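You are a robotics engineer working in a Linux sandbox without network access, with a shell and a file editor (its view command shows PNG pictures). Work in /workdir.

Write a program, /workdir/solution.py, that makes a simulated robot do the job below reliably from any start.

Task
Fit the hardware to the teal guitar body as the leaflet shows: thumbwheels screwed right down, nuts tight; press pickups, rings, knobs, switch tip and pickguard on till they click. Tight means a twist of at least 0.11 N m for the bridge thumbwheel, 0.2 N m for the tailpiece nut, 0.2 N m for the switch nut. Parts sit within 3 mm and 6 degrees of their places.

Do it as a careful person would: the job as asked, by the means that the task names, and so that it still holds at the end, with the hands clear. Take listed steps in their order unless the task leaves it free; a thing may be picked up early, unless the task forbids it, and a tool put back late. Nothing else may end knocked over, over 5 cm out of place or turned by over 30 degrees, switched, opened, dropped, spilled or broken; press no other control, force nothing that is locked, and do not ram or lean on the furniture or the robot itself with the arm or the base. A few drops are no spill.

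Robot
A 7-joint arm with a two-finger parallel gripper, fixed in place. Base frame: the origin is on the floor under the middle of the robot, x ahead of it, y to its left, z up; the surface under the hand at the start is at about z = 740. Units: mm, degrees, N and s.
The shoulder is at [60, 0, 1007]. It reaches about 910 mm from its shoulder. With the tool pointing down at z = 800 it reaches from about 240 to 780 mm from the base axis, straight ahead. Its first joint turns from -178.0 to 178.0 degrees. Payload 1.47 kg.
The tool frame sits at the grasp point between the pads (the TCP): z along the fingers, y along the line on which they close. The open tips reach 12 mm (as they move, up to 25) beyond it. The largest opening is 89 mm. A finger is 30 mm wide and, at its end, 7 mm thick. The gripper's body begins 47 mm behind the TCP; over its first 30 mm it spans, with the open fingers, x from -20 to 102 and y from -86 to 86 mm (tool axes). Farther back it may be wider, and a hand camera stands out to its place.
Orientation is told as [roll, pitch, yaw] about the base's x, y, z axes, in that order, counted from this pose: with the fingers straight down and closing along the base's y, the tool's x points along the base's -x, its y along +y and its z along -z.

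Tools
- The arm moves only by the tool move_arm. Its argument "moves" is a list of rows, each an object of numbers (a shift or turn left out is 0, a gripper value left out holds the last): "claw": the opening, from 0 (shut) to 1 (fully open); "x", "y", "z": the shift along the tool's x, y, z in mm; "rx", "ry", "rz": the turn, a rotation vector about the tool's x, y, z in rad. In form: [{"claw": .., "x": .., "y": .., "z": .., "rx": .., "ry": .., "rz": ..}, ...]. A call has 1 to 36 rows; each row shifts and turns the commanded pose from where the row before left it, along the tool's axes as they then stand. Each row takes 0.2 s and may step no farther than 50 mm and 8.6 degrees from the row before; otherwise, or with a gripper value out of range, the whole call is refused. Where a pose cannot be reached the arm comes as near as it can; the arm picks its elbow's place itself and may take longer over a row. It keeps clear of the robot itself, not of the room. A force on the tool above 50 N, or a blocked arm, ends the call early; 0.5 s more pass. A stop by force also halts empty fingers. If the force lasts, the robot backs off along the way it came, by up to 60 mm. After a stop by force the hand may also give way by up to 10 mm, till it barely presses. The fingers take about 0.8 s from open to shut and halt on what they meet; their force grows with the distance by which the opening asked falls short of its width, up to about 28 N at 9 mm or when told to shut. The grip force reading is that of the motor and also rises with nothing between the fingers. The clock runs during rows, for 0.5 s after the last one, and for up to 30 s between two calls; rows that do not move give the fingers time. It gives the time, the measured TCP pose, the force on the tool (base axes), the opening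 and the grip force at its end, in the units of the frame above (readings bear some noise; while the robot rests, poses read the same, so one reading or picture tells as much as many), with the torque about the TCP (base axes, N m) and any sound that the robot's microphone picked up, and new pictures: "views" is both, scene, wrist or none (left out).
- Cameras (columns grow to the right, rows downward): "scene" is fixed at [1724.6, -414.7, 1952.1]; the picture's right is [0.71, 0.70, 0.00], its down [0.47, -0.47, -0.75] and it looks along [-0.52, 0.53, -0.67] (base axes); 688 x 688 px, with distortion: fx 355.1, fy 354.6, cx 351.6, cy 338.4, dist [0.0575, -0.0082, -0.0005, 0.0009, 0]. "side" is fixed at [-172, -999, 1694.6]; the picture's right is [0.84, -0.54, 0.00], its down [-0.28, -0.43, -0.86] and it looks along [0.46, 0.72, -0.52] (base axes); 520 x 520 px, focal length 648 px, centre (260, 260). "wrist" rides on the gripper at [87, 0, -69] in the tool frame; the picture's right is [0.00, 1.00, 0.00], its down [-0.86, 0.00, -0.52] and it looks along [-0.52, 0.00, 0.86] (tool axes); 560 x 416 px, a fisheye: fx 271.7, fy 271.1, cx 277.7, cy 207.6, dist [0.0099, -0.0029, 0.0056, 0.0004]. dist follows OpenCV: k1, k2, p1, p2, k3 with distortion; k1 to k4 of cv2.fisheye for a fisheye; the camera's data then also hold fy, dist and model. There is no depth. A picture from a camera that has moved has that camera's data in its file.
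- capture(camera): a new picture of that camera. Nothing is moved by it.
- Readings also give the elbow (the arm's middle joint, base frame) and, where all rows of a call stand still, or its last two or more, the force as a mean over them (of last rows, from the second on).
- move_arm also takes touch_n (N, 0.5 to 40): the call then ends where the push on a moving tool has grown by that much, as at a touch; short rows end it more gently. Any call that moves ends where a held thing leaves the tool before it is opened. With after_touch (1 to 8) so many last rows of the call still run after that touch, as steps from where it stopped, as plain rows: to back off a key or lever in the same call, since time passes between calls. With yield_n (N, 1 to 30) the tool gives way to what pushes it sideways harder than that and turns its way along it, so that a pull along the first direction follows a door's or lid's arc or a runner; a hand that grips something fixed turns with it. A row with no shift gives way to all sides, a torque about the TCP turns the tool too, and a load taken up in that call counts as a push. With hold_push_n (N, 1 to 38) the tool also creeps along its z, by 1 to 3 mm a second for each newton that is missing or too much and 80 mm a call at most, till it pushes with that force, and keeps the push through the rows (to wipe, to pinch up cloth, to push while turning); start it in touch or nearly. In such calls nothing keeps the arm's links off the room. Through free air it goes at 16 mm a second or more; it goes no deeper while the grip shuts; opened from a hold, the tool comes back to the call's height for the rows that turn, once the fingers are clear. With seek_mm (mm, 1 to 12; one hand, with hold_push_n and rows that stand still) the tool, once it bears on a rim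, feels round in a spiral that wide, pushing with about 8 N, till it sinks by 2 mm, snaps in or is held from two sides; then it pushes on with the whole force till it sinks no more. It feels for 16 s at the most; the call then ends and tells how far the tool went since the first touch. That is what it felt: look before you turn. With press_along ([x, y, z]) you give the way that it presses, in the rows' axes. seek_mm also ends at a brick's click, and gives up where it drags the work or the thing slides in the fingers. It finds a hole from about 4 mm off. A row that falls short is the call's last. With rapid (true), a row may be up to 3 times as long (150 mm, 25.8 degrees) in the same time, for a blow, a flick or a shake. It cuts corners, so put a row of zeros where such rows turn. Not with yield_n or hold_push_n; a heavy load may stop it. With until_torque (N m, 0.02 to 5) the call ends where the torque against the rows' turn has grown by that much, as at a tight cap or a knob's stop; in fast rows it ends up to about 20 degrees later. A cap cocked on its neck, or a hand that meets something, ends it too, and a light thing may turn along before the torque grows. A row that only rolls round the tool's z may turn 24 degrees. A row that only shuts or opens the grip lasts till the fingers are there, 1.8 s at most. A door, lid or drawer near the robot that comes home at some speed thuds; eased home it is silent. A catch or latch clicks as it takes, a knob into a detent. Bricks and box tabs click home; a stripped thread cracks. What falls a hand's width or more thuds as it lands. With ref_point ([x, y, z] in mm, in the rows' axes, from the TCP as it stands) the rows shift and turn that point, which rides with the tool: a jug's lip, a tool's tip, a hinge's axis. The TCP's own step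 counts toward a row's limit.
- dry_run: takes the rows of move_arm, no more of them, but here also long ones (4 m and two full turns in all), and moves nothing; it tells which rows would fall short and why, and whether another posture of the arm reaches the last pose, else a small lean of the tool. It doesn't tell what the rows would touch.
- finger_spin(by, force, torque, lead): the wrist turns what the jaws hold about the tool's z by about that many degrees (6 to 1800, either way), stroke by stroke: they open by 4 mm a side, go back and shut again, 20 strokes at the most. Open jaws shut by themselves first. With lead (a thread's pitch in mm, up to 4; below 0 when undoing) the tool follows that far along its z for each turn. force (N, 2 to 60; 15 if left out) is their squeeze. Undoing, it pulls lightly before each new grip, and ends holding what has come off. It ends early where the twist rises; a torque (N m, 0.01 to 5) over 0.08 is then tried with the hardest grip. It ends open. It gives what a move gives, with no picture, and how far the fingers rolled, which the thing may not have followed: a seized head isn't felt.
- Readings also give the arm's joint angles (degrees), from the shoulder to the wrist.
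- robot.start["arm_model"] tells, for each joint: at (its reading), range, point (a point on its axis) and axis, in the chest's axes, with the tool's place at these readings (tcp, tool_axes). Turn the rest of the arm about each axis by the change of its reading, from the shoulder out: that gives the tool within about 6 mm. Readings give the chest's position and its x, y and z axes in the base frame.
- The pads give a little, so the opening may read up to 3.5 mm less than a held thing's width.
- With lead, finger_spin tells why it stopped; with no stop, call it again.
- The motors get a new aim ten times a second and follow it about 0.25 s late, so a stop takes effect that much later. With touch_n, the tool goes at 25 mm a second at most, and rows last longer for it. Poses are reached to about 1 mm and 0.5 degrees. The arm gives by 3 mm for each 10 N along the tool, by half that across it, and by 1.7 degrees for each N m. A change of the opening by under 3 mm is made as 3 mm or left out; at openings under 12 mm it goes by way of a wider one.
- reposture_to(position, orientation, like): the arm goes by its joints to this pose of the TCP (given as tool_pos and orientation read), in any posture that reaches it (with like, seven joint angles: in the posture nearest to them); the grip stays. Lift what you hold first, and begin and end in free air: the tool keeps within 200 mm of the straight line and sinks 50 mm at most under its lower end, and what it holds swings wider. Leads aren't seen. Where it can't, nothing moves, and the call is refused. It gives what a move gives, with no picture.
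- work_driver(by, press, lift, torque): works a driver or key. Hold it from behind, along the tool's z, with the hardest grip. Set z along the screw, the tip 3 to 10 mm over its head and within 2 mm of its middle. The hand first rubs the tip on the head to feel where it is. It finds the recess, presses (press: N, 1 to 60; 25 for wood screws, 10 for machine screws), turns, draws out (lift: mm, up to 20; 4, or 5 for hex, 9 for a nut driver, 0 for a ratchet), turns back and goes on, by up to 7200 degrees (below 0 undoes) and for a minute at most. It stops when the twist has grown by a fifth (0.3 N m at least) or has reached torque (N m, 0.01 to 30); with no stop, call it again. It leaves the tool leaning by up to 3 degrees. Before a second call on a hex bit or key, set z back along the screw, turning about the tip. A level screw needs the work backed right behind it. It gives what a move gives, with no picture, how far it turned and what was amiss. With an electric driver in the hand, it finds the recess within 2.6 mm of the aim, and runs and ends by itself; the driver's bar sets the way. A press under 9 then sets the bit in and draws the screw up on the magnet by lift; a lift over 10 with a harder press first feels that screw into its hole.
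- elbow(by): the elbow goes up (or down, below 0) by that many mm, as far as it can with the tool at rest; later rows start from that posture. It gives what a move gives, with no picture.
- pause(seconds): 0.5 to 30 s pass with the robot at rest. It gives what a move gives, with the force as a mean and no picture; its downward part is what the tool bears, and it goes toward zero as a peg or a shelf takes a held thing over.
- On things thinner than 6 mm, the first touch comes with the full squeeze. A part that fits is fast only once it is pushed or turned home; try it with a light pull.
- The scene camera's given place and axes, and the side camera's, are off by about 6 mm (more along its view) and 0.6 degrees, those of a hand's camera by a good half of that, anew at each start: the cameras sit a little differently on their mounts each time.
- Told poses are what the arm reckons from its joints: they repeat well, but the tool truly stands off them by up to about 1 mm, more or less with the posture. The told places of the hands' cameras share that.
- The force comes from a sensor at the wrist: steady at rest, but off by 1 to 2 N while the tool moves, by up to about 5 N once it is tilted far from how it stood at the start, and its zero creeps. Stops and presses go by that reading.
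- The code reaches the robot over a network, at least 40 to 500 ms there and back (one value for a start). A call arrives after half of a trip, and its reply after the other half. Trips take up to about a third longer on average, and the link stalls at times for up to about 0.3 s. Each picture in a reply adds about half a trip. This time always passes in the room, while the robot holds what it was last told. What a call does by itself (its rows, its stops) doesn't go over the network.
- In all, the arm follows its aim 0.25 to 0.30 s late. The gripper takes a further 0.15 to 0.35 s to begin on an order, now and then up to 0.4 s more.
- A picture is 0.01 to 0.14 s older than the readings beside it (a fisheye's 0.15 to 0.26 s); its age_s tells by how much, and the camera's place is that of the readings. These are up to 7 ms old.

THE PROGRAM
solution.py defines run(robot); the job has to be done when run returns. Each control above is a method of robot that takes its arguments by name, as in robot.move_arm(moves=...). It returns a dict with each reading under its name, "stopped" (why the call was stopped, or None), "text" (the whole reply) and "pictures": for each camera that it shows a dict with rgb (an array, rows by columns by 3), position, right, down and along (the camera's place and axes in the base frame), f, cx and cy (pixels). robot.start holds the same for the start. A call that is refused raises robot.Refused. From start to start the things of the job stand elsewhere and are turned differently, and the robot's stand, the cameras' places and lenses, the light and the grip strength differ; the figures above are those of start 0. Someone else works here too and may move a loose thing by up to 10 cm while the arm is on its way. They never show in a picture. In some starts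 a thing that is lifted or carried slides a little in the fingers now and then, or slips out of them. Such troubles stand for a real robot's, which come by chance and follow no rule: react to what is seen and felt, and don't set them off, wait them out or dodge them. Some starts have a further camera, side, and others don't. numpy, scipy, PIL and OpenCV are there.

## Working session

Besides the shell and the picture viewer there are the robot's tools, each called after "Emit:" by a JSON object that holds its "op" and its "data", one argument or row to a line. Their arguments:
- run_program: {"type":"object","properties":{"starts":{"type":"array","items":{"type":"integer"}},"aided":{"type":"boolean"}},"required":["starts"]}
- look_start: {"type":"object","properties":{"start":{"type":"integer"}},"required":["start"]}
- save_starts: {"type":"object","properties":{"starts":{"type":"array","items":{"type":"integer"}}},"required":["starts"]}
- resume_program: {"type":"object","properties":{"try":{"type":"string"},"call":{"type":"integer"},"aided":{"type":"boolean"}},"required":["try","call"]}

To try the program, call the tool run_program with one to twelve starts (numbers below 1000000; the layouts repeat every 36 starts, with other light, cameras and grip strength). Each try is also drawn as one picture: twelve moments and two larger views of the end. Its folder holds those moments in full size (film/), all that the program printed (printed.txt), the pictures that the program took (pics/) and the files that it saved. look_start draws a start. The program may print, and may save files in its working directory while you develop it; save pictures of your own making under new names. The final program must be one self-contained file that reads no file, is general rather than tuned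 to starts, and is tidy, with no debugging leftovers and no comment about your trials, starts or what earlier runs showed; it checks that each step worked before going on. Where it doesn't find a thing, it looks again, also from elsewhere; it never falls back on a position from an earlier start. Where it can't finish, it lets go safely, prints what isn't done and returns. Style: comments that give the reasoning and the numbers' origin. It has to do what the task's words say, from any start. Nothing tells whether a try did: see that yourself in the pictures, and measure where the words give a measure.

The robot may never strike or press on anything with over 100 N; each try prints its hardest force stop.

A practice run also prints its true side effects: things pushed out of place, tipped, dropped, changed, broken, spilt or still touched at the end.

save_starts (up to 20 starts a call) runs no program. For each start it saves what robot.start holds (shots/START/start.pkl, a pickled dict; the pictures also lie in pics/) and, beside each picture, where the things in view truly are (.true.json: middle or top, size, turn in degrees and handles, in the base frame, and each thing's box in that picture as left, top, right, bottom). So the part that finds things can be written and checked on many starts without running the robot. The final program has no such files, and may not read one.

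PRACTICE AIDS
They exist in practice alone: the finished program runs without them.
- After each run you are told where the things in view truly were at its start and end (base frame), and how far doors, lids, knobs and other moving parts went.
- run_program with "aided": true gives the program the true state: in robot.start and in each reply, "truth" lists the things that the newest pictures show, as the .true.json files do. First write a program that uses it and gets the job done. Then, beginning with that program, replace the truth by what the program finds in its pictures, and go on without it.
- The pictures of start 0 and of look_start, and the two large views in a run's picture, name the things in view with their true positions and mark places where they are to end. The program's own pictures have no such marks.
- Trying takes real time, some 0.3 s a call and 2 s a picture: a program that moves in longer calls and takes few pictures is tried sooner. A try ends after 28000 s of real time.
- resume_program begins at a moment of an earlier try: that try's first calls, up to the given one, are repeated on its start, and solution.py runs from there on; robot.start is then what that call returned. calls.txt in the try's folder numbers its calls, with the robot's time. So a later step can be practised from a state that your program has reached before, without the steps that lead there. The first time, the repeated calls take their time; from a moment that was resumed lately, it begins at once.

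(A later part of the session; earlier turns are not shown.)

```bash
cd /workdir; cat dev/p7_find.py; cat dev/lg.sh; cat dev/sumlog.py
```

```text
from p6_grasp import *

# ---------------------------------------------------------------- Finding parts

# Heights of the bench, the body's cork mat, the trays' felt, the body's top, and the rim of the box beside the trays.
BENCH, MAT, TRAY, TOP, BOX = 740.0, 744.0, 748.0, 784.0, 822.0
SLOPES = (-27, -18, -9, 0, 9, 18, 27, 90)   # of a long part that has one end on something, or stands on end
# Maps of the bench cover all that the arm can reach of it.
CELL = 2.0
GRID = np.stack(np.meshgrid(np.arange(250, 900, CELL), np.arange(-640, 640, CELL), indexing="ij"), -1)


def judge(pics, kind, found, floors=None):
    """A fit as a Part: its edges must show, its inside must have the part's colour, and it must rest on a floor."""
    core, hues, darkest = apply(found.T, SHAPES[kind].core), [], 1.0
    for pic in pics:
        pixels = pic.project(core)
        tint = sample(pic.tint, pixels)[pic.clear(core, pixels)]
        if len(tint):
            hues += list(share(COLOURS[kind], tint))
            darkest = min(darkest, np.percentile(tint[:, 2], 25))
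    hue = float(np.mean(hues)) if hues else 0.0
    if COLOURS[kind] == "plain":
        # Black parts mirror the lamp and may look grey, but not from all sides.
        hue *= 0.6 + 0.4 * ramp(darkest, -0.6, -1.3)
    merit = found.evidence * hue ** 2
    if floors is not None:
        foot = apply(found.T, SHAPES[kind].points)[:, 2].min()
        merit *= 0.2 + 0.8 * ramp(max(min(floors) - foot, foot - max(floors)), 5, 2)
    return Part(kind, found.T, found.quality, hue, merit)


def plausible(part):
    """Whether a match may be the part. A glossy one mirrors the bench, so clear edges make up for some of the colour."""
    return part.hue > 0.2 and part.quality > LIKELY + 0.6 * max(0.4 - part.hue, 0)


def refit(pics, kind, T, floors=None):
    """The part, fitted from a pose that is right to some 4 mm and 10 degrees."""
    return judge(pics, kind, fit(pics, SHAPES[kind], T, (4, 3, 2, 2), (4, 4, 4, 10, 10, 10)), floors)


@functools.lru_cache(None)
def lies(kind):
    """Orientations to try, so close together that no corner moves by over 4.5 mm between two."""
    radius = np.linalg.norm(SHAPES[kind].points[:, :2], axis=1).max()
    found = []
    for tilt in RESTS[kind]:
        count = 20 * np.sin(np.radians(tilt)) + 1 if kind in ROUND else 2 * np.pi * radius / 4.5
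        half = kind not in ROUND and kind not in STILTS and tilt % 180 == 0   # both ends are alike
        yaws = np.linspace(0, 180 if half else 360, int(count / (1 + half)), endpoint=False)
        found += [turn(Z, yaw) @ turn(X, tilt) for yaw in yaws]
    return found


def rough_poses(pics, kind, spot, floors, radius, slopes):
    """For each way to lie, the pose near a spot whose edges and colour best match the pictures; the best first.

    Over so short a way a shift of the part only shifts its picture, so each orientation is projected but once.
    """
    def flat_index(pixels):
        return (np.round(pixels) @ (1, COLUMNS)).astype(int)

    shape, steps = SHAPES[kind], np.arange(-radius, radius + 0.1, 2.0 if radius < 12 else 3.0)
    shifts = np.stack(np.meshgrid(steps, steps, np.subtract(floors, floors[0])), -1).reshape(-1, 3)
    centre, views, scored = np.r_[spot[:2], floors[0] + 8], [], []
    for pic in pics:
        hue = share(COLOURS[kind], pic.tint)
        edges = pic.directions * (0.3 + 0.7 * cv2.dilate(hue, np.ones((5, 5))))
        views.append((pic, hue.ravel(), edges.ravel(), flat_index(pic.project(centre + shifts) - pic.project(centre))[:, None]))
    for level, slope in itertools.product(lies(kind), slopes):
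        R = turn(np.cross(Z, level[:, 0]), slope) @ level
        T = pose(np.r_[spot[:2], floors[0] - ((shape.points - shape.middle) @ level[2]).min()] - R @ shape.middle, R)
        by_edges = by_hue = 0
        for pic, hue, edges, moved in views:
            shown = shape.facing(apply(inv(T), pic.camera[:3, 3]))
            few = shown[::len(shown) // 70 + 1]
            points = np.r_[shape.points[few], shape.points[few] + 0.1 * shape.spans[few], shape.core[:30]]
            pixels, ahead, core = np.split(pic.project(apply(T, points)), [len(few), 2 * len(few)])
            along = np.conj((unit(ahead - pixels) @ (1, 1j)) ** 2).astype(np.complex64)
            weight = np.linalg.norm(shape.spans[shown], axis=1).sum() ** 0.5 / len(few)
            by_edges -= (edges.take(flat_index(pixels) + moved, mode="clip") @ along).real * weight
            by_hue += hue.take(flat_index(core) + moved, mode="clip").mean(1)
        score = by_edges * by_hue ** 2
        scored.append((score.max(), shifted(T, shifts[score.argmax()])))
    return [T for _, T in sorted(scored, key=lambda pair: -pair[0])]


def search(pics, kind, spot, floors, radius, keep=6, slopes=(0,)):
    """Fits of a part that lies near a spot on one of the floors, the best first."""
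    # The best rough poses are fitted, and the best of each other tilt as well.
    seeds = rough_poses(pics, kind, spot, floors, radius, slopes)
    tilts = [round(T[2, 2], 1 if any(slopes) else 2) for T in seeds]
    floors = (BENCH, max(floors)) if any(slopes) else floors
    parts = [refit(pics, kind, T, floors) for k, T in enumerate(seeds) if k < keep or tilts[:k].count(tilts[k]) < keep // 3]
    # A fit can lock on to a neighbouring edge, so the best one is shaken and fitted again unless it is hopeless.
    if max(part.quality * part.hue for part in parts) >= 0.25:
        for step in np.random.default_rng(0).normal(size=(2 * keep, 6)) * (2, 2, 3, 0.1, 0.1, 0.05):
            parts.append(refit(pics, kind, nudged(max(parts, key=lambda part: part.merit).T, step), floors))
    return sorted(parts, key=lambda part: -part.merit)


def poles(pics, kind, T):
    """How strongly a pickup's row of poles, 10 mm apart, shows on the face that is its top at T; in each picture of it."""
    for pic, y, z in itertools.product(pics, (0,) if kind == "middle pickup" else (-9, 9), (26.6, 27.1, 27.6, 28.1, 28.6)):
        line = apply(T, [(x, y, z) for x in range(-30, 31, 5)])
        if unit(pic.camera[:3, 3] - line[6]) @ T[:3, 2] > 0.15:
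            light = sample(pic.tint, pic.project(line))[:, 2]
            yield abs(np.median(light[1::2] - (light[:-1:2] + light[2::2]) / 2))


def screw_heads(pics, T):
    """How much darker than the frame a ring's corners are on the face that is its top at T; in each picture of it."""
    for pic, corner in itertools.product(pics, rect(76.7, 44.8, 8.5)):
        points = apply(T, np.r_[corner + rect(1.4, 1.4, 0), [corner, corner * (0.83, 1, 1), corner * (1, 0.71, 1)]])
        pixels = pic.project(points)
        if unit(pic.camera[:3, 3] - points[0]) @ T[:3, 2] > 0.3 and pic.clear(points, pixels).all():
            light = sample(pic.tint, pixels)[:, 2]
            yield light[5:].mean() - light[:5].min()


def right_way_up(pics, kind, T):
    """Of the two poses in which a pickup or ring fills the same space, the one whose top bears the marks.

    A face that no picture shows gets a contrast just between that of a bare face and a marked one.
    """
    def marked(U):
        if kind == "ring":
            return np.median(list(screw_heads(pics, U)) or 0.23)
        return max(poles(pics, kind, U), default=0.5 if kind == "bridge pickup" else 0.07)

    note("marks", marked(T), marked(turned_over(kind, T)))
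    return max((T, turned_over(kind, T)), key=marked)


def footings(kind, floors):
    """Heights that a part's lowest point may have over these floors."""
    return np.unique(np.add.outer(floors, (0, STILTS.get(kind, 0))))


def cells(points):
    """Column and row of points in the maps."""
    return np.round((np.asarray(points)[..., 1::-1] - GRID[0, 0, ::-1]) / CELL).astype(np.int32)


def read(chart, point):
    """A map's value at a point."""
    return chart[tuple(np.clip(cells(point)[::-1], 0, np.subtract(chart.shape, 1)))]


def patch(diameter):
    """A round kernel for the maps."""
    size = 2 * round(diameter / CELL / 2) + 1
    return cv2.getStructuringElement(cv2.MORPH_ELLIPSE, (size, size))


def grown(mask, diameter):
    return cv2.dilate(mask.astype(np.uint8), patch(diameter))


def closed(mask, diameter):
    return cv2.morphologyEx(mask.astype(np.uint8), cv2.MORPH_CLOSE, patch(diameter))


def opened(mask, kernel):
    """What is left of a mask, with its specks filled, where the kernel fits in."""
    return cv2.morphologyEx(closed(mask, 4), cv2.MORPH_OPEN, kernel)


def regions(mask):
    labels, count = ndimage.label(mask)
    return [labels == k + 1 for k in range(count)]


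def paint(chart, shape, T, value=None):
    """Raises a map, under each piece of a shape, to the value (or else to the piece's top)."""
    for solid in shape.solids:
        corners = apply(T, solid.corners)
        mask = cv2.fillConvexPoly(np.zeros(chart.shape, np.uint8), cv2.convexHull(cells(corners)), 1)
        np.maximum(chart, corners[:, 2].max() if value is None else value, out=chart, where=mask > 0)
    return chart


def without(area, parts):
    """An area's map less the ground that the parts cover."""
    covered = np.zeros(area.shape)
    for part in parts:
        paint(covered, SHAPES[part.kind], part.T, 1)
    return area * (1 - grown(covered, 4))


def mosaic(pics, height, colours):
    """For each colour a map of its mean share in the pictures, laid out on a level; and a map of what is seen.

    Near, steep views count most, since they shift things that are off that level the least.
    """
    points = np.dstack([GRID, np.broadcast_to(height, GRID.shape[:2])])
    maps, count = {c: np.zeros(GRID.shape[:2], np.float32) for c in colours}, np.zeros(GRID.shape[:2], np.float32)
    for pic in pics:
        rays = pic.camera[:3, 3] - points
        seen = np.hypot(rays[..., 0], rays[..., 1]) < 1.3 * rays[..., 2]
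        pixels = pic.project(points[seen])
        clear = pic.clear(points[seen], pixels)
        seen[seen] = clear
        tint, weight = sample(pic.tint, pixels[clear]), (300 / np.linalg.norm(rays[seen], axis=1)) ** 3
        count[seen] += weight
        for colour in colours:
            maps[colour][seen] += weight * share(colour, tint)
    return {c: m / np.maximum(count, 1e-3) for c, m in maps.items()}, count > 0


def wood_colour(pic):
    """The colour of the bare bench between the robot and the work, where it is lit but not burnt out."""
    rgb = sample(pic.rgb, pic.project(np.dstack([GRID[10:85:3, 195:445:3], np.full((25, 84), BENCH)]))).reshape(-1, 3)
    colours = log_colour(rgb[rgb[:, 0] <= max(248, np.percentile(rgb[:, 0], 3))])
    return np.median(colours[colours[:, 2] >= np.percentile(colours[:, 2], 30)], 0)


def zones(maps):
    """Three maps: what stands on the bench, the big pale things among that, and the open bench with the felt trays."""
    # No part fills a square of 98 mm, or covers 7500 square mm; trays, mat, box and leaflet do.
    raised = opened((maps["wood"] < 0.5) | (maps["felt"] > 0.2) | (maps["cream"] > 0.6), np.ones((49, 49), np.uint8))
    felt = opened(maps["felt"] > 0.5, patch(20))
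    taken, bulky = closed(maps["teal"] > 0.5, 70), np.zeros_like(raised)
    for region in regions(raised):
        if felt[region].mean() < 0.4:
            taken |= grown(region, 4) & (1 - grown(felt, 60))   # a part may lie in the 30 mm gap beside a tray
    for region in regions(opened(maps["plain"] > 0.5, patch(12))):
        if region.sum() * CELL ** 2 > 7500:
            bulky |= opened(ndimage.binary_fill_holes(region), patch(36))
    in_reach = (GRID[..., 0] < 820) & (np.linalg.norm(GRID, axis=2) < 910)
    return raised, bulky, (1 - (taken | grown(bulky, 20))) * in_reach


def likely_spots(maps, area, kind, count):
    """Where the maps show a patch of the part's colour and about its outline, with other colours round it."""
    best, charts = np.full(area.shape, -1.0), [maps[COLOURS[kind]] * area]
    if COLOURS[kind] == "plain":
        charts.append(maps["dark"] * area)   # a black part may lie on a pale one
    for chart, yaw in itertools.product(charts, (0,) if kind in ROUND else range(0, 180, 10)):
        mask = paint(np.zeros((101, 101)), SHAPES[kind], pose(np.r_[GRID[50, 50], 0], turn(Z, yaw)), 1)
        rim = grown(mask, 14) - grown(mask, 4)
        best = np.maximum(best, cv2.filter2D(chart, -1, mask / mask.sum() - 0.8 * rim / rim.sum()))
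    spots = []
    while len(spots) < count and best.max() > 0.18:
        spots.append(GRID[np.unravel_index(best.argmax(), best.shape)])
        best[np.linalg.norm(GRID - spots[-1], axis=2) < (16 if kind in ROUND else 25)] = 0
    return spots


def best_views(pics, point):
    """The four nearest pictures that show the ground round a point."""
    around = point + rect(30, 30, 0)
    near = sorted(pics, key=lambda pic: np.linalg.norm(pic.camera[:3, 3] - point))
    return [pic for pic in near if pic.clear(around, pic.project(around)).all()][:4]


def identify(pics, maps, area, wanted, floors, known, slopes):
    """Finds up to wanted[kind] parts in an area, other than the known ones.

    Large parts are told first and wiped from the area; parts that look alike compete in one round.
    """
    parts = []
    for kinds in (("control plate", "pickguard", "neck pickup", "ring"),
                  ("tailpiece", "bridge pickup", "middle pickup", "bridge"), ROUND):
        rivals = []
        for kind in (k for k in kinds if wanted[k]):
            # Shadows easily mimic a small part; when little else is wanted there is time for more spots.
            spare = 4 if kind not in ROUND else 7 if len(wanted) > 2 else 22
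            radius, tilts = (18, slopes) if any(slopes) and kind not in ROUND else (8, (0,))
            for spot in likely_spots(maps, area, kind, wanted[kind] + spare):
                views = best_views(pics, np.r_[spot, floors[-1]])
                if len(views) > 1:
                    rivals.append(search(views, kind, spot, footings(kind, floors), radius, 3, tilts)[0])
        for part in sorted(rivals, key=lambda part: -part.merit * part.quality ** 2):
            if plausible(part) and census(parts)[part.kind] < wanted[part.kind] and not clashes(part, parts + known):
                parts.append(part)
                area = without(area, [part])
    return parts
#!/bin/bash
# lg.sh run from to : compact log between call numbers
awk -v a=${2:-0} -v b=${3:-99999} '/^#/{n=substr($1,2)+0} n>=a&&n<=b' /workdir/runs/$1/log.txt | grep -vE '^    |trying again| spin |follow \(-?0\.. -?0\.. .* 0\.[5-9]' | sed 's/-0\.0 /0 /g; s/ 0\.0 / 0 /g' | cut -c1-${W:-210}
"per part: duration, troubles"
import sys,re,glob,collections
for f in sorted(glob.glob(f'/workdir/runs/{sys.argv[1]}*/log.txt')):
    run=f.split('/')[-2]; cur=None; out=[]
    def flush(t):
        if cur and (cur['fail'] or t-cur['t']>float(sys.argv[2]) ):
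            c=collections.Counter(cur['tr'])
            out.append(f"  #{cur['n']} {cur['kind']} {t-cur['t']}s {'FAILED '+cur['fail'] if cur['fail'] else 'ok'} | "+'; '.join(f'{v}x {k}' for k,v in c.items()))
    t=0
    for l in open(f):
        m=re.match(r'#(\d+) t(\d+) (.*)',l)
        if not m: continue
        n,t,s=int(m[1]),int(m[2]),m[3]
        if s.startswith('====='): flush(t); cur=dict(n=n,t=t,kind=s[6:].split(' real')[0],tr=[],fail='')
        elif s.startswith('TROUBLE') and 'on purpose' not in s: cur['tr'].append(s[8:].replace('the ','').replace(cur['kind'],'~')[:40])
        elif s.startswith('FAILED'): cur['fail']=s[8+len(cur['kind']):].replace('the ','').replace(cur['kind'],'~')[:30]
        elif s.startswith('FLIPPED'): cur['tr'].append('FLIP')
    flush(t); print(run,t,'s'); print('\n'.join(out))
```

```bash
cd /workdir; cat dev/p5_arm.py; cat dev/p4_parts.py
```

```text
from p4_parts import *

# ---------------------------------------------------------------- The arm

DOWN = np.diag([-1.0, 1.0, -1.0])   # the tool's axes at orientation (0, 0, 0)
WIDEST = 89.0
# Corners of the gripper's body, the camera and the wrist, in the tool frame.
HAND = np.r_[rect(122, 172, -47, (41, 0)), rect(170, 172, -80, (40, 0)), rect(110, 110, -260)]
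CRUISE = 835.0   # above this the hand moves freely: the fitted switch tip and the rim of the box end at 822


class Trouble(Exception):
    """A step that did not work."""


class Lost(Trouble):
    """A thing is not found, though it was looked for from several places."""


class Slip(Trouble):
    """The held part has left the fingers."""


class Stuck(Trouble):
    """A part doesn't come up under a light pull."""


class Refusal(Trouble):
    """The robot has refused a call."""


def tool_axes(yaw, tilt=0.0):
    """Fingers down, turned by yaw; a tilt above 0 raises the camera's side."""
    return turn(Z, yaw) @ DOWN @ turn(Y, tilt)


def rows_between(start, end, step):
    """Rows of move_arm for a straight line, each of at most `step` mm and 8 degrees."""
    spin, shift = rotvec(start[:3, :3].T @ end[:3, :3]), (end[:3, 3] - start[:3, 3]) @ start[:3, :3]
    count = int(max(1, np.ceil(np.linalg.norm(shift) / step), np.ceil(np.degrees(np.linalg.norm(spin)) / 8)))
    return [row(np.r_[shift @ cv2.Rodrigues(spin * k / count)[0], spin] / count) for k in range(count)]


def row(step):
    return dict(zip(("x", "y", "z", "rx", "ry", "rz"), map(float, step)))


class Arm:
    """Moves to poses in the base frame, and keeps track of what the hand holds, hears and meets."""

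    def __init__(self, robot):
        self.robot, self.last, self.eye = robot, robot.start, Eye()
        model, chest = robot.start["arm_model"], np.array(robot.start["chest position"])
        self.points, self.axes = np.array(model["point"]) + chest, unit(np.array(model["axis"], float))
        self.rest, self.limits = np.array(model["at"]), np.array(model["range"])
        self.rest_pose = pose(model["tcp"] + chest, Rotation.from_matrix(np.array(model["tool_axes"]).T).as_matrix())
        self.offsets = []              # the readings' bias: from the tool's pose as read to its pose by the pictures
        self.held = 0.0                # width of the held part
        self.load = np.zeros((0, 3))   # its edges, in the tool frame
        self.tall = np.zeros((0, 3))   # points on things that reach above the cruising height
        self.bumps = []                # (shape, pose) of the fingertips where they met something unforeseen
        self.clicked = False           # whether a clip has snapped in, and not popped out again

    @property
    def told(self):
        R = Rotation.from_euler("xyz", self.last["orientation"], degrees=True).as_matrix()
        return pose(self.last["tool_pos"], R @ DOWN)

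    @property
    def T(self):
        """The tool's pose, in the same frame as the pictures."""
        return nudged(self.told, np.mean(self.offsets, 0)) if self.offsets else self.told

    @property
    def q(self):
        return np.array(self.last["joint angles"])

    @property
    def width(self):
        return self.last["grip_width"]

    @property
    def force(self):
        return np.array(self.last.get("mean force", self.last["force"]))

    def forward(self, q):
        """The tool's pose at joint angles, and a point and the axis of each joint."""
        R, t, points, axes = np.eye(3), np.zeros(3), [], []
        for point, axis, change in zip(self.points, self.axes, q - self.rest):
            points.append(R @ point + t)
            axes.append(R @ axis)
            step = turn(axis, change)
            t, R = t + R @ (point - step @ point), R @ step
        return pose(t, R) @ self.rest_pose, np.array(points), np.array(axes)

    def posture(self, T, seed=None):
        """Elbow-up joint angles for a tool pose, or None. The wrist's roll is left for the caller to check."""
        wrist = T[:3, 3] - 247 * T[:3, 2] - self.points[1]   # the wrist lies 247 mm behind the TCP
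        if np.linalg.norm(wrist) > 790:
            return None
        if seed is None:
            q = np.array([np.degrees(np.arctan2(wrist[1], wrist[0])), 20, 0, 90, 0, 70, 0.0])
            now = self.forward(q)[0]
            now = align(now[:3, 2], T[:3, 2]) @ now[:3, :3]
            q[6] = np.degrees(np.arctan2(T[:3, 0] @ now[:, 1], T[:3, 0] @ now[:, 0]))
        else:
            q = seed.copy()
        # Damped least squares, with a radian counting as 300 mm; sparing the third joint keeps the elbow up.
        use = np.array([1, 1, 0.3, 1, 1, 1, 1])
        for _ in range(40):
            now, points, axes = self.forward(q)
            error = np.r_[T[:3, 3] - now[:3, 3], 300 * cv2.Rodrigues(T[:3, :3] @ now[:3, :3].T)[0][:, 0]]
            if np.linalg.norm(error) < 0.2:
                if seed is None:
                    q[6] = (q[6] + 180) % 360 - 180
                return q if np.all(((q > self.limits[:, 0] + 3) & (q < self.limits[:, 1] - 3))[:6]) else None
            J = np.r_[np.cross(axes, now[:3, 3] - points).T, 300 * axes.T] * use
            step = np.degrees(use * (J.T @ np.linalg.solve(J @ J.T + 100 * np.eye(6), error)))
            q = q + step * min(1, 15 / np.abs(step).max())
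            q[3] = max(q[3], 12)
        return None

    def reaches(self, T):
        """Whether the arm gets to a tool pose, and back from it, well inside its joints' ranges."""
        q = None
        for near in (T, T @ pose(-25 * Z), shifted(T, 30 * Z)):
            q = self.posture(near, q)
            if q is None or abs(q[6]) > 165 or abs(q[4]) > 120 or not 15 < q[3] < 168:
                return False
        return True

    def call(self, name, **arguments):
        """Any call that moves. It listens for the clips, and raises Slip if the held part is gone."""
        try:
            self.last = getattr(self.robot, name)(**arguments)
        except self.robot.Refused as why:
            raise Refusal(f"{name} was refused: {why}") from why
        for line in self.last["text"].splitlines():
            for sound in re.findall("snap|click|pop", line) if line.startswith("heard") else ():
                self.clicked = sound != "pop"
        if self.held and (self.width < self.held / 2 or "left the tool" in str(self.last["stopped"])):
            self.forget_load()
            raise Slip("the part slipped out of the fingers")
        return self.last

    def forget_load(self):
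        self.held, self.load = 0.0, np.zeros((0, 3))

    def bumped(self, why):
        """Notes where empty fingers have met something, so that the next try goes another way."""
        if not self.held:
            self.bumps.append((fingertips(round(self.width)), self.T))
        return Trouble(why)

    def look(self):
        return Picture(self.robot.capture(camera="wrist")["pictures"]["wrist"], self.width, self.eye)

    def grip(self, width):
        self.call("move_arm", moves=[{"claw": float(np.clip(width / WIDEST, 0, 1))}, {}, {}, {}])

    def move(self, *targets, step=40.0, still=2, **options):
        """Straight lines through the targets, then still rows for the arm to catch up. Returns why it was stopped."""
        rows = [r for start, end in zip((self.T, *targets), targets) for r in rows_between(start, end, step)] + [{}] * still
        for first in range(0, len(rows), 36):
            if self.call("move_arm", moves=rows[first:first + 36], **options)["stopped"]:
                break
        return self.last["stopped"]

    def shift(self, by, **options):
        return self.move(shifted(self.T, by), **options)

    def withdraw(self):
        """Draws the fingers back along their length, by as much as they can reach round a part."""
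        self.move(self.T @ pose(-25 * Z), step=10)

    def settle(self, T):
        """Corrects the last millimetre: the readings are steadier than the moves."""
        for _ in range(3):
            if np.all(np.less(gap(T, self.T), (0.25, 0.3))):
                break
            self.move(T)

    def feel(self, T, step=5.0, force=3.0):
        """Goes to T unless something is in the way, and returns the distance that is left.

        The force wanders by 1 to 2 N on the move, so a stop counts only if it comes again at the same place.
        """
        for attempt in range(5):
            before = self.T
            if not self.move(T, step=step, touch_n=force) or (attempt and gap(before, self.T)[0] < 0.8):
                break
        return gap(T, self.T)[0]

    def lowest(self, T):
        """Height of the lowest corner of the hand and of what it holds."""
        tips = rect(30, self.width + 14, finger_reach(self.width))
        return apply(T, np.r_[tips, HAND, self.load])[:, 2].min()

    def raised(self, T, floor):
        """A reachable pose over T with all of the hand above the floor; far out it lies nearer to the base."""
        rise = floor - self.lowest(T)
        if rise <= 0:
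            return T
        inward = -unit((T[:3, 3] - self.points[0]) * (1, 1, 0))
        for back in range(0, 161, 20):
            high = shifted(T, rise * Z + back * inward)
            if self.posture(high) is not None:
                return high
        raise Trouble("a pose is out of reach")

    def clear(self, T):
        """Whether the hand keeps off the tall things in any roll: the camera sweeps 135 mm, the fingers 60."""
        x, y, z = apply(inv(T), self.tall).T
        return not np.any((z < 30) & (np.hypot(x, y) < np.where(z < -35, 135, 60)))

    def reposture(self, T, q):
        """Goes to T in the posture nearest to q; returns whether the robot found a way."""
        told = nudged(T, -np.mean(self.offsets, 0)) if self.offsets else T
        angles = Rotation.from_matrix(told[:3, :3] @ DOWN).as_euler("xyz", degrees=True)
        try:
            self.call("reposture_to", position=told[:3, 3].tolist(), orientation=angles.tolist(),
                      like=np.clip(q, *self.limits.T).tolist())
        except Refusal:
            return False
        return True

    def swing(self, T, direct=False):
        """Goes over T by the joints, rising first by as much as that path sags. Returns whether it got there."""
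        floor = CRUISE
        for _ in range(4):
            start, end = self.raised(self.T, floor), self.raised(T, floor)
            first, last = self.posture(start, self.q), self.posture(end)
            if last is None:
                raise Trouble("a pose is out of reach")
            path = [self.forward(q)[0] for q in np.linspace(self.q if first is None else first, last, 12)]
            sag = CRUISE - min(map(self.lowest, path))
            if sag < 4:
                break
            floor += sag + 2
        if not direct and gap(start, end)[0] > 100 and not all(map(self.clear, path)):
            return False
        if gap(start, self.T)[0] > 4:
            self.move(start, still=0)
        if self.reposture(end, last):
            return True
        # The robot refuses a way that bulges by over 200 mm, so a wide one is gone in three legs.
        return (all(self.reposture(self.forward(q)[0], q) for q in np.linspace(self.q, last, 4)[1:3])
                and self.reposture(end, last))

    def azimuth(self, point):
        return np.degrees(np.arctan2(point[1], point[0] - self.points[0, 0]))

    def travel(self, T):
        """Up, across by the joints (if need be by way of a pose nearer to the base), and down to T by feel."""
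        if not self.swing(T):
            azimuth = self.azimuth((self.T[:3, 3] + T[:3, 3]) / 2)
            self.swing(pose(self.points[0] + turn(Z, azimuth) @ (420, 0, -70), tool_axes(azimuth + 180)), True)
            if not self.swing(T, True):
                raise Trouble("the arm finds no way to a pose")
        if self.lowest(T) <= CRUISE - 15:
            self.move(self.raised(T, CRUISE - 5), still=1)
            if self.feel(T, force=4) > 3 and self.last["stopped"]:
                raise self.bumped("the hand met something on its way down")
        elif gap(T, self.T)[0] > 3:
            self.move(T)

    def orbit(self, point, back=95.0, rolls=(-120, 0, 120)):
        """Pictures of a point from all round, with the TCP `back` mm from it.

        Only the wrist rolls, which carries the camera in a circle and adds no error of the other joints.
        The hand leans where it can't reach otherwise, or would sweep through something tall.
        """
        rolls = sorted(rolls, reverse=bool(self.q[6] > 0))
        for lean in range(0, 61, 8):
            R = tool_axes(self.azimuth(point) + 180, lean)
            T = pose(point - back * R[:, 2], R)
            T = T @ pose(-max(0, CRUISE - 10 - self.lowest(T)) / -R[2, 2] * Z)
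            q = self.posture(T)
            if q is not None and q[3] > 30 and self.clear(T):
                break
        self.travel(T @ pose(R=turn(Z, rolls[0])))
        pics, readings = [], []
        for change in np.diff(rolls, prepend=rolls[0]):
            count = int(abs(change) // 23) + 1   # a row that only rolls may turn 24 degrees
            self.call("move_arm", moves=[{"rz": float(np.radians(change) / count)}] * count + [{}] * 2)
            pics.append(self.look())
            readings.append(self.told)
        if not self.offsets:
            # Round a full circle the readings' bias cancels, which leaves the camera's told place on the tool.
            steps = [nudge_between(MOUNT, inv(told) @ pic.place) for told, pic in zip(readings, pics)]
            self.eye.told = nudged(MOUNT, np.mean(steps, 0))
        self.offsets += [nudge_between(told, pic.tool) for told, pic in zip(readings, pics)]
        return pics
from p3_pic import *

# ---------------------------------------------------------------- The kit
# All sizes are measured on the kit itself, in close pictures and between the fingers.

POSTS = [(-37, 73), (37, 73)]                   # for the thumbwheels and the bridge
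STUDS = [(-41, 123), (41, 123)]                 # for the tailpiece and its nuts
POTS = [(-94, 117), (-94, 77), (-94, 37)]       # for the knobs
SWITCH = (-94, -15)
SOCKETS = [(-79, -69), (-79, -117)]             # for the pickguard's pegs
CAVITIES = [(25, 39), (-32, 19), (-89, 39)]     # y and width of each, from the bridge to the neck; 71 long, 12 deep
OUTLINE = np.array([                            # of the body's top, to about 2 mm
    (-104, 167), (-128, 140), (-140, 90), (-133, 31), (-117, -28), (-113, -80), (-115, -124), (-107, -150),
    (-98, -160), (-68, -148), (-46, -153), (-30, -193), (-27, -194), (-25, -134), (27, -134), (28, -194),
    (47, -164), (68, -166), (88, -190), (106, -183), (117, -137), (102, -46), (102, -23), (123, 49), (130, 87),
    (128, 116), (116, 147), (92, 170), (60, 182), (6, 189), (-52, 185), (-81, 178)], float)
GUARD = [(-44.5, 16), (-29, 22.5), (35, 18.5), (41, 10), (41, -16.5), (36, -21), (-35.5, -20.5), (-44, 9)]

# What stands on the body or is cut into it; the last marks are the screw holes in the neck pocket.
BODY = Shape(
    [rod(d, 0, h, at) for at in POSTS for d, h in ((5, 22), (10.5, 3))]
    + [rod(d, 0, h, at) for at in STUDS for d, h in ((6, 22), (14, 2.5))]
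    + [rod(d, 0, h, at) for at in POTS for d, h in ((5.7, 17.5), (8.4, 5))]
    + [rod(d, 0, h, SWITCH) for d, h in ((9, 11), (6.5, 15), (4, 26))]
    + [rod(12.7, 0, 8.3, at) for at in SOCKETS],
    [(rect(71, w, 0, (0, y)), Z) for y, w in CAVITIES] + [disc(8.5, 8.3, at) for at in SOCKETS]
    + [disc(4, -11.5, (x, y)) for x in (-16, 16) for y in (-146, -181)])
STRAP_BUTTON = Shape([block(14, 18, -30, -12, (0, 196))])


def pickup(width, bevel, rows, pole):
    cover = np.r_[rect(64, width - 6, 0), block(70, width, 3, 24, cut=3),
                  rect(70 - 2 * bevel, width - 2 * bevel, 27.2, cut=3 - bevel)]
    return Shape([cover], [disc(pole, 27.6, (x, y)) for x in range(-25, 26, 10) for y in rows])


SHAPES = {
    "thumbwheel": Shape([rod(22, 0, 8)], bores(4.7, 8)),
    "tailpiece nut": Shape([rod(14, 0, 4.5), rod(25, 4.5, 13.1)], bores(5.8, 13.1)),
    "switch nut": Shape([rod(25.9, 0, 8.8)], bores(10.5, 8.8)),
    "knob": Shape([np.r_[rod(21.9, 0, 15.2), circle(7.3, 18.6)]], [disc(7, 0, facing=-1)]),
    "switch tip": Shape([np.r_[rod(12, 0, 16), circle(3.5, 20)]], [disc(6, 0, facing=-1)]),
    "tailpiece": Shape([block(104, 20, 0, 7), np.r_[block(52, 20, 7, 13), rect(45.3, 13.2, 16.3)]],
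                       bores(8, 7, [(-41, 0), (41, 0)])),
    "bridge": Shape([block(88, 14.1, 0, 11)] + [block(7.8, 5.9, 11, 13, (x, 0)) for x in range(-25, 26, 10)],
                    bores(6, 11, [(-37, 0), (37, 0)])),
    "bridge pickup": pickup(38, 1.4, (-9, 9), 4.9),
    "middle pickup": pickup(18.2, 3, (0,), 4.4),
    "neck pickup": pickup(38, 3, (-9, 9), 5.5),
    "ring": Shape([block(82.3, 5.6, 1, 8.5, (0, y)) for y in (-22.4, 22.4)]
                  + [block(5.6, 50.4, 1, 8.5, (x, 0)) for x in (-38.35, 38.35)]),
    "control plate": Shape([block(172, 32, 0, 3)], bores(10.4, 3, [(x, 0) for x in (68, 28, -12, -64)])),
    "pickguard": Shape([[(x, y, z) for x, y in GUARD for z in (0, 3)]] + [rod(4.5, -7.7, 0, (x, 0)) for x in (-24, 24)],
                       [disc(4.5, 3, (x, 0)) for x in (-24, 24)]),
}
COLOURS = {"thumbwheel": "pale", "tailpiece nut": "gold", "switch nut": "plain", "knob": "plain",
           "switch tip": "orange", "tailpiece": "gold", "bridge": "pale gold", "bridge pickup": "plain",
           "middle pickup": "pale", "neck pickup": "gold", "ring": "cream", "control plate": "pale", "pickguard": "pale"}
ROUND = ("thumbwheel", "switch nut", "tailpiece nut", "knob", "switch tip")
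TWO_FACED = ("thumbwheel", "switch nut")   # these look alike from above and below, but go on one way up only
# The two 3 mm plates wait on stilts in their trays, with their lowest points this far above the felt.
STILTS = {"control plate": 8, "pickguard": 4.5}
# How a part may lie: turns from upright about its own x (its length, or a diameter), also when it leans on something.
RESTS = collections.defaultdict(lambda: (0, 15, 90, 180), {
    "thumbwheel": (0, 20, 40, 65, 90), "switch nut": (0, 20, 40, 65, 90),
    "tailpiece nut": (0, 20, 40, 65, 90, 115, 155, 180), "knob": (0, 20, 40, 70, 90, 110, 155, 180),
    "switch tip": (0, 70, 90, 110, 180), "middle pickup": (0, 20, 70, 90, 110, 180),
    "ring": (0, 12, 40, 70, 90), "control plate": (0, -18, 18, -35, 35), "pickguard": (0, -20, 20, 180)})
# Where the pads may bear: the closing axis (None: any diameter), the width, and two corners of the middle plane.
# The holds along z serve only to move a part that lies on its side.
HOLDS = {
    "thumbwheel": [(None, 22, (0, 0, 0), (0, 0, 8)), (Z, 8, (-7, -7, 4), (7, 7, 4))],
    "tailpiece nut": [(None, 25, (0, 0, 4.5), (0, 0, 13)), (Z, 13, (-5, -5, 6.5), (5, 5, 6.5))],
    "switch nut": [(None, 26, (0, 0, 0), (0, 0, 8.8)), (Z, 8.8, (-9, -9, 4.4), (9, 9, 4.4))],
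    "knob": [(None, 22, (0, 0, 0), (0, 0, 15)), (Z, 18.6, (-5, -5, 9.3), (5, 5, 9.3))],
    "switch tip": [(None, 12, (0, 0, 0), (0, 0, 16)), (Z, 20, (-2, -2, 10), (2, 2, 10))],
    "tailpiece": [(Y, 20, (-26, 0, 0), (26, 0, 13)), (Y, 20, (-52, 0, 0), (52, 0, 7)),
                  (Z, 16.3, (-22, -6, 8.1), (22, 6, 8.1))],
    "bridge": [(Y, 14, (-44, 0, 0), (44, 0, 11)), (Z, 12.5, (-44, -7, 6.2), (44, 7, 6.2))],
    "bridge pickup": [(Y, 38, (-32, 0, 3), (32, 0, 24)), (X, 70, (0, -16, 3), (0, 16, 24))],
    "middle pickup": [(Y, 18, (-32, 0, 3), (32, 0, 24)), (X, 70, (0, -6, 3), (0, 6, 24))],
    "neck pickup": [(Y, 38, (-32, 0, 3), (32, 0, 24)), (X, 70, (0, -16, 3), (0, 16, 24))],
    "ring": [(Y, 50.3, (-41, 0, 1), (41, 0, 8.5)), (X, 82.3, (0, -25, 1), (0, 25, 8.5))],
    "control plate": [(Y, 32, (-86, 0, 0), (86, 0, 3))],
    "pickguard": [(Y, 41.5, (-29, 0, 0), (35, 0, 3))],
}

# A part's place on the body, and the turns that it may have there. Heights are those of its underside over the
# body's top. z: at home; on: on its post or in its cavity, before any screwing or pressing; entry: the highest
# at which it can catch on the way down.
Seat = collections.namedtuple("Seat", "kind at yaws z on entry how")
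ANY, BOTH = range(0, 360, 30), (0, 180)
STEPS = (   # in the leaflet's order
    [Seat("thumbwheel", at, ANY, 3, 6.3, 22, "screw") for at in POSTS]
    + [Seat("tailpiece", (0, 123), BOTH, 2.5, 2.5, 22, "lay"), Seat("bridge", (0, 73), BOTH, 11, 11, 22, "lay")]
    + [Seat("tailpiece nut", at, ANY, 9.5, 17, 22, "screw") for at in STUDS]
    + [Seat(name + " pickup", (0, y), BOTH, -11.7, -10.3, 0, "press")
       for name, (y, _) in zip(("bridge", "middle", "neck"), CAVITIES)]
    + [Seat("ring", (0, y), BOTH, 0.5, 2, 15.3, "press") for y, _ in CAVITIES[::2]]
    + [Seat("control plate", (-94, 49), (90,), 0, 0, 26, "lay"), Seat("switch nut", SWITCH, ANY, 3, 9, 26, "screw")]
    + [Seat("knob", at, ANY, 5.7, 8, 17.5, "press") for at in POTS]
    + [Seat("switch tip", SWITCH, ANY, 17.5, 23, 26, "press"), Seat("pickguard", (-79, -93), (90,), 8.8, 10, 21, "press")])
# The twist that the task asks for (N m), and the height that the fingertips go down to for turning. At a tailpiece nut
# they are meant to stop short of it, on the hump that they have to sweep over: the nut ends only 3.8 mm above that.
SCREWS = {"thumbwheel": (0.11, 3.0), "tailpiece nut": (0.2, 17.0), "switch nut": (0.2, 4.8)}

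# A part as it is seen: quality is that of its fit, hue the share of it that has its colour, merit ranks rival poses.
Part = collections.namedtuple("Part", "kind T quality hue merit", defaults=(1, 1, 1))


def census(parts):
    return collections.Counter(part.kind for part in parts)


def middle(part):
    return apply(part.T, SHAPES[part.kind].middle)


def seat_pose(seat, z, yaw=None):
    """A part's pose on the body, at a height over its seat."""
    return pose((*seat.at, z), turn(Z, seat.yaws[0] if yaw is None else yaw))


def turned_over(kind, T):
    """The pose in which a part fills the same space, upside down."""
    return T @ pose(2 * SHAPES[kind].middle * (0, 1, 1), turn(X, 180))


def stood_up(T, pivot):
    """The pose, turned upright about a point of its own."""
    R = align(T[:3, 2], Z) @ T[:3, :3]
    return pose(apply(T, pivot) - R @ pivot, R)


def clashes(part, others):
    """Whether a fifth of the part lies in or right at one of the others, or the other way round."""
    def within(a, b):
        core = apply(inv(b.T) @ a.T, SHAPES[a.kind].core)
        return np.mean(np.max([s.depth(core) for s in SHAPES[b.kind].solids], 0) > -1) > 0.2

    return any(within(part, other) or within(other, part) for other in others)
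```

```bash
cd /workdir; python dev/sumlog.py 031 300; grep -n -B12 -A12 TROUBLE runs/031_start1046/log.txt | cut -c1-220 | head -70
```

```text
031_start1009 3109 s
  #488 middle pickup 458s ok | 2x part slipped out of fingers; 1x ~ is no longer where it was
031_start1011 2749 s
  #147 tailpiece 349s ok | 1x ~ is no longer where it was; 1x ~ doesn't go on
  #456 tailpiece nut 354s ok | 
031_start1012 2736 s

031_start1014 2235 s

031_start1016 2768 s
  #311 tailpiece nut 355s ok | 1x fingers don't get round ~
031_start1017 3000 s
  #970 switch tip 379s ok | 1x part slipped out of fingers
031_start1019 2482 s

031_start1044 2619 s

031_start1046 2604 s
  #748 switch nut 305s ok | 
031_start1049 2369 s

031_start1051 2795 s
  #231 tailpiece nut 324s ok | 
  #293 tailpiece nut 435s ok | 1x fingers don't get round ~
031_start1054 2533 s

51-#164 t450 finger_spin p=[650.2 98.7 809.3] F=[-1.0 -0.4 -0.2] w=32.4 fingers rolled: 1160.0 | strokes: 7
52-#170 t462 straddle [-0.1 -0.2 -0.6] 811.50
53-#171 t497 finger_spin p=[650.8 98.7 811.1] F=[-1.0 -0.4 -0.6] w=32.8 fingers rolled: 263.0 | strokes: 4 | stopped: the twist at the wrist rose to the torque asked for
54-#172 t499 ===== tailpiece real 900 cpu 56 MB 281
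55-#182 t514 close tailpiece (672.1 357.7 748.2 0.1 -0.1 87.5) 0.64 0.79 known 0.64 0.79
56-#182 t514 plan tailpiece 0.50 12.17 8 (672.2 357.7 774.1 180.0 0.0 -92.5) (614.4 149.5 812.8 179.8 -0.1 179.7)
57-#188 t529 still (0.4 -0.2 -0.1 0.1 -0.1 -0.0) 0.66
58-#192 t536 down 0.61 11.68 [-0.9 -0.1 -0.6]
59-#193 t538 gripped 20.20
60-#199 t552 hand tailpiece (0.1 -0.3 -0.2 0.1 0.4 -0.7) 0.65 (0.2 -0.3 -0.3 0.1 0.4 -0.7) 0.65 TRUTH [-0.9 -1.4 -0.2] 0
61-#199 t552 follow (-0.2 0.2 -0.0 0.0 -0.0 0.1) 0.74
62-the tailpiece doesn't go on; trying again
63:#199 t552 TROUBLE the tailpiece doesn't go on
64-#217 t585 close tailpiece (673.4 358.1 748.3 -0.1 -0.2 86.8) 0.64 0.84 known 0.64 0.84
65-#217 t585 plan tailpiece 0.50 12.31 8 (673.4 358.1 774.1 -180.0 0.0 -93.2) (613.9 149.7 812.8 -179.8 0.1 -0.2)
66-#223 t600 still (0.4 0.1 -0.4 -0.1 -0.2 -0.0) 0.68
67-#227 t607 down 0.79 12.01 [-1.0 -0.1 -0.2]
68-#228 t609 gripped 20.20
69-#234 t618 hand tailpiece (0.5 -0.3 -0.2 0.0 0.1 0.1) 0.66 (0.6 -0.3 -0.4 0.0 0.1 0.1) 0.67 TRUTH [-0.6 -0.5 -0.9] 0
70-#234 t618 follow (-0.5 -0.7 0.0 -0.1 0.0 -0.0) 0.73
71-#240 t630 touch (0.1 123.1 2.8 0.0 0.1 -180.0) [-1.0 -0.1 0.5]
72-#250 t646 follow (0.6 0.7 0.0 0.0 -0.0 -0.1) 0.74
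73-#250 t646 inspect tailpiece (0.2 -0.7 0.8 0.2 -0.4 0.0) 0.57 0.82
74-#250 t646 ===== bridge real 1042 cpu 60 MB 281
75-#258 t657 close bridge (633.4 405.7 748.4 -0.7 -0.2 89.7) 0.79 0.76 known 0.79 0.76
```

```bash
cd /workdir; W=220 dev/lg.sh 031_start1011 147 300; cat dev/replay.py | head -70; cat dev/offline.py; cat dev/dbgs.py
```

```text
#147 t457 ===== tailpiece real 883 cpu 56 MB 292
#156 t470 close tailpiece (720.0 328.9 748.2 -0.5 -0.2 -89.9) 0.58 0.80 known 0.58 0.72
#156 t470 plan tailpiece 0.84 10.09 8 (720.1 327.1 776.6 -180.0 -10.0 90.1) (401.6 0.9 768.5 -180.0 -10.0 -150.0)
#162 t481 still (0.2 0.2 0.1 -0.5 -2.2 -0.8) 0.24
#162 t481 TROUBLE the tailpiece is no longer where it was
#172 t494 close tailpiece (711.9 337.8 761.4 178.2 0.3 90.0) 0.43 0.66 known 0.25 0.52
#172 t494   MISMATCH [712, 359, 756] tilt 0 (array([712., 338., 753.]), 178)
#172 t494 plan tailpiece 12.19 7.82 8 (711.4 320.8 776.8 176.9 -54.6 92.5) (400.0 -27.8 799.7 180.0 55.0 -90.0)
#178 t509 still (-0.4 0.3 -0.1 0 1.8 -0.4) 0.48
#182 t516 down 1.11 8.37 [-0.2 0.1 -0.8]
#183 t518 gripped 20.20
#185 reposture_to REFUSED it found no way there; nothing moved
#204 t552 close tailpiece (397.2 -31.2 749.7 4.6 -0.2 82.8) 0.48 0.82 known 0.25 0.78
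#204 t552   MISMATCH [398, -31, 748] tilt 180 (array([398., -31., 758.]), 5)
#204 t552 plan tailpiece 0.40 14.40 8 (397.9 -31.3 773.1 180.0 0 -97.2) (663.8 147.1 810.3 -179.8 0.3 -0.2)
#209 t564 still (0.4 0 -0.5 0 0.5 0.3) 0.50
#213 t571 down 0.56 14.77 [0.1 -0.2 -1.2]
#214 t573 gripped 20.20
#220 t581 hand tailpiece (0.6 -0.1 -0.5 0 0.5 -0.4) 0.51 (1.0 0 -1.1 0 0.3 -0.3) 0.51 TRUTH [0.1 1.0 -10.4] 180
#227 t593 touch (0.0 123.1 9.4 0 0 -179.8) [0.6 0.4 -0.6]
#228 t611 move_arm p=[660.6 146.9 817.2] F=[-1.1 -1.8 4.5] w=20.2 the tool went since the first touch: [-3.8, -0.8, -0.3]
#228 t611 seek (-2.9 122.4 9.0 0.2 0.7 -178.0) [0.0 -1.3 4.0]
#230 t613 hand tailpiece (0.1 0.1 -0.2 0 -0.2 0.2) 0.48 (0.4 0.2 -0.5 0 -0.4 0.2) 0.49 TRUTH [0.2 0.5 -9.3] 180
#230 t613 follow (-2.0 -1.3 0 0 0 0.9) 0.74
#236 t624 touch (0.5 123.5 8.8 0.1 0.6 -179.9) [0.1 0 -0.4]
#237 t630 move_arm p=[657.4 146.7 817.1] F=[-0.5 0.1 -0.8] w=20.2 the tool went since the first touch: [-3.5, -0.5, -0.2] | stopped in row 3: it sank and bears again, or is held from two sides
#237 t630 seek (-2.5 123.4 8.9 0.1 0.4 179.6) [-0.8 -0.1 3.8]
#239 t632 hand tailpiece (0.1 0.1 -0.1 0 0.1 0.1) 0.50 (0.1 0.1 -0.2 0 0 0.1) 0.49 TRUTH [0.1 1.0 -9.1] 180
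#239 t632 follow (-1.1 0.2 0 0 0 0.3) 0.74
#246 t643 touch (0.3 122.7 9.1 0 0.1 179.8) [-0.2 0 -0.2]
#247 t661 move_arm p=[656.1 146.5 817.3] F=[0.8 -0.5 2.1] w=20.2 the tool went since the first touch: [-3.3, -0.4, 0.0]
#247 t661 seek (-2.4 123.0 9.2 -0.6 0.2 -179.6) [0.2 -0.2 3.4]
#248 t663 TROUBLE the tailpiece doesn't go on
#266 t691 close tailpiece (397.8 -31.1 756.8 -178.2 0.2 82.5) 0.62 0.93 known 0.48 0.93
#266 t691 plan tailpiece 11.68 10.93 8 (396.8 -40.7 767.4 -176.3 -59.8 79.3) (389.5 113.9 794.3 180.0 50.0 -120.0)
#272 t704 still (-0.2 0.5 0.8 -0.3 0.4 0.1) 0.68
#276 t710 down 0.67 10.57 [-0.3 -0.1 -1.5]
#277 t712 gripped 20.50
#279 reposture_to REFUSED it found no way there; nothing moved
#297 t748 close tailpiece (380.6 98.3 740.6 -0.1 -0.5 -119.0) 0.59 0.92 known 0.59 0.88
#297 t748 plan tailpiece 0.49 12.56 8 (380.6 98.3 766.1 180.0 0 -119.0) (657.6 146.2 811.9 179.9 0.3 1.4)
"offline access to recorded surveys and close looks"
from harness import *
import json, glob
@functools.lru_cache(4)
def index(run):
    f=f'/workdir/runs/{run}/index.pkl'
    if os.path.exists(f): return pickle.load(open(f,'rb'))
    ix={}
    for j in sorted(glob.glob(f'/workdir/runs/{run}/pics/*_wrist.json'),key=lambda s:int(os.path.basename(s).split('_')[0])):
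        d=json.load(open(j)); ix.setdefault(tuple(np.round(d['position'],1)),[]).append(j)
    pickle.dump(ix,open(f,'wb')); return ix
@functools.lru_cache(3)
def recs(run):
    out=[]
    with open(f'/workdir/runs/{run}/rec.pkl','rb') as f:
        while True:
            try: out.append(pickle.load(f))
            except EOFError: return out
def num(j): return int(os.path.basename(j).split('_')[0])
def files(run,r):
    ix=index(run); c=[ix[tuple(np.round(p,1))] for p,w in r['shots']]
    sure=[num(x[0]) for x in c if len(x)==1]; ref=np.median(sure) if sure else r['n']
    return [min(x,key=lambda j:abs(num(j)-ref)) for x in c]
def pictures(run,r):
    eye=Eye(); eye.told=r['before'].get('told',MOUNT); eye.mount,eye.wood=r['before']['mount'],r['before']['wood']; out=[]
    for j,(p,w) in zip(files(run,r),r['shots']):
        d=json.load(open(j)); d['rgb']=cv2.imread(j[:-4]+'png')[...,::-1]; out.append(Picture(d,w,eye))
    return out
def crop(pic,point,mm=35,size=300,parts=()):
    c=pic.project(np.array(point,float)); r=mm*272/np.linalg.norm(pic.camera[:3,3]-point); k=size/(2*r)
    M=np.array([[k,0,size/2-k*c[0]],[0,k,size/2-k*c[1]]]); im=cv2.warpAffine(np.ascontiguousarray(pic.rgb[...,::-1]),M,(size,size),flags=cv2.INTER_CUBIC)
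    for kind,T in parts:
        s=SHAPES[kind]; i=s.seen_from(apply(inv(T),pic.camera[:3,3]))
        for u in pic.project(apply(T,s.points[i])): cv2.circle(im,tuple(np.round(M@np.r_[u,1]).astype(int)),1,(0,0,255),-1)
    return im
def label(im,t): cv2.putText(im,t,(3,14),0,0.45,(0,0,0),3); cv2.putText(im,t,(3,14),0,0.45,(255,255,255),1); return im
def sheet(ims,name,cols=4):
    ims=list(ims); ims+=[np.zeros_like(ims[0])]*(-len(ims)%cols)
    cv2.imwrite(f'/workdir/v/{name}.png',np.vstack([np.hstack(ims[i:i+cols]) for i in range(0,len(ims),cols)]))
def nearest(r,kind,point):
    ts=[t for t in r['truth'] if t['name']==NAMES.get(kind,kind)]
    return min(ts,key=lambda t:np.linalg.norm(np.array(t['centre'])-point),default=None)
RUNS=[os.path.basename(d) for d in sorted(glob.glob('/workdir/runs/021_*'))]
from replay import *
import p6_grasp
class FakeRobot:
    class Refused(Exception): pass
    def __init__(s,n):
        s.start=pickle.load(open(f'/workdir/shots/{n%36}/start.pkl','rb'))
def job_at(run,n):
    st=sorted(glob.glob(f'/workdir/runs/{run}/state*.pkl')); f=[x for x in st if int(x[-8:-4])<=n][-1]
    job=Job(FakeRobot(int(run.split('start')[1]))); restore(job,f); return job
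"why a survey misses a thing"
from evall import *
def why(run,n,kind,p):
    r=[r for r in recs(run) if r['what']=='survey' and (n is None or r['n']==n)][0]
    r=dict(r,before=dict(r['before'],wood=wood_of(run,r))); pics=pictures(run,r); sc=scene_of(r,pics); p=np.array(p,float)
    raised,bulky,free=zones(mosaic(pics,TRAY+4,("wood","felt","cream","teal","plain"))[0]); sc.chart_land(raised,bulky)
    for v in best_views(pics,p):
        t=sample(v.tint,v.project(p+circle(4,2,n=8))); print('  tint',np.median(t,0),'rgb',np.median(sample(v.rgb,v.project(p+circle(4,2,n=8))),0),'share %.2f'%share(COLOURS[kind],t).mean())
    for area,floors,slopes in sc.places(free):
        if not read(area,p): print(floors,'not in area'); continue
        maps,_=mosaic(pics,np.median(floors)+7,{'dark',COLOURS[kind]})
        spots=likely_spots(maps,area,kind,23); d=[np.linalg.norm(s-p[:2]) for s in spots]
        if not d or min(d)>25: print(floors,'no spot',len(spots)); continue
        k=int(np.argmin(d)); radius,tilts=(18,slopes) if any(slopes) and kind not in ROUND else (8,(0,))
        f=search(best_views(pics,np.r_[spots[k],floors[-1]]),kind,spots[k],footings(kind,floors),radius,3,tilts)[0]
        print(floors,'spot rank',k,'of',len(spots),'d %.0f'%d[k],'->',middle(f).round(),'tilt %.0f q %.2f h %.2f m %.0f'%(angle(f.T[:3,2],Z),f.quality,f.hue,f.merit),'clash',clashes(f,sc.placed()))
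    return sc,pics
```

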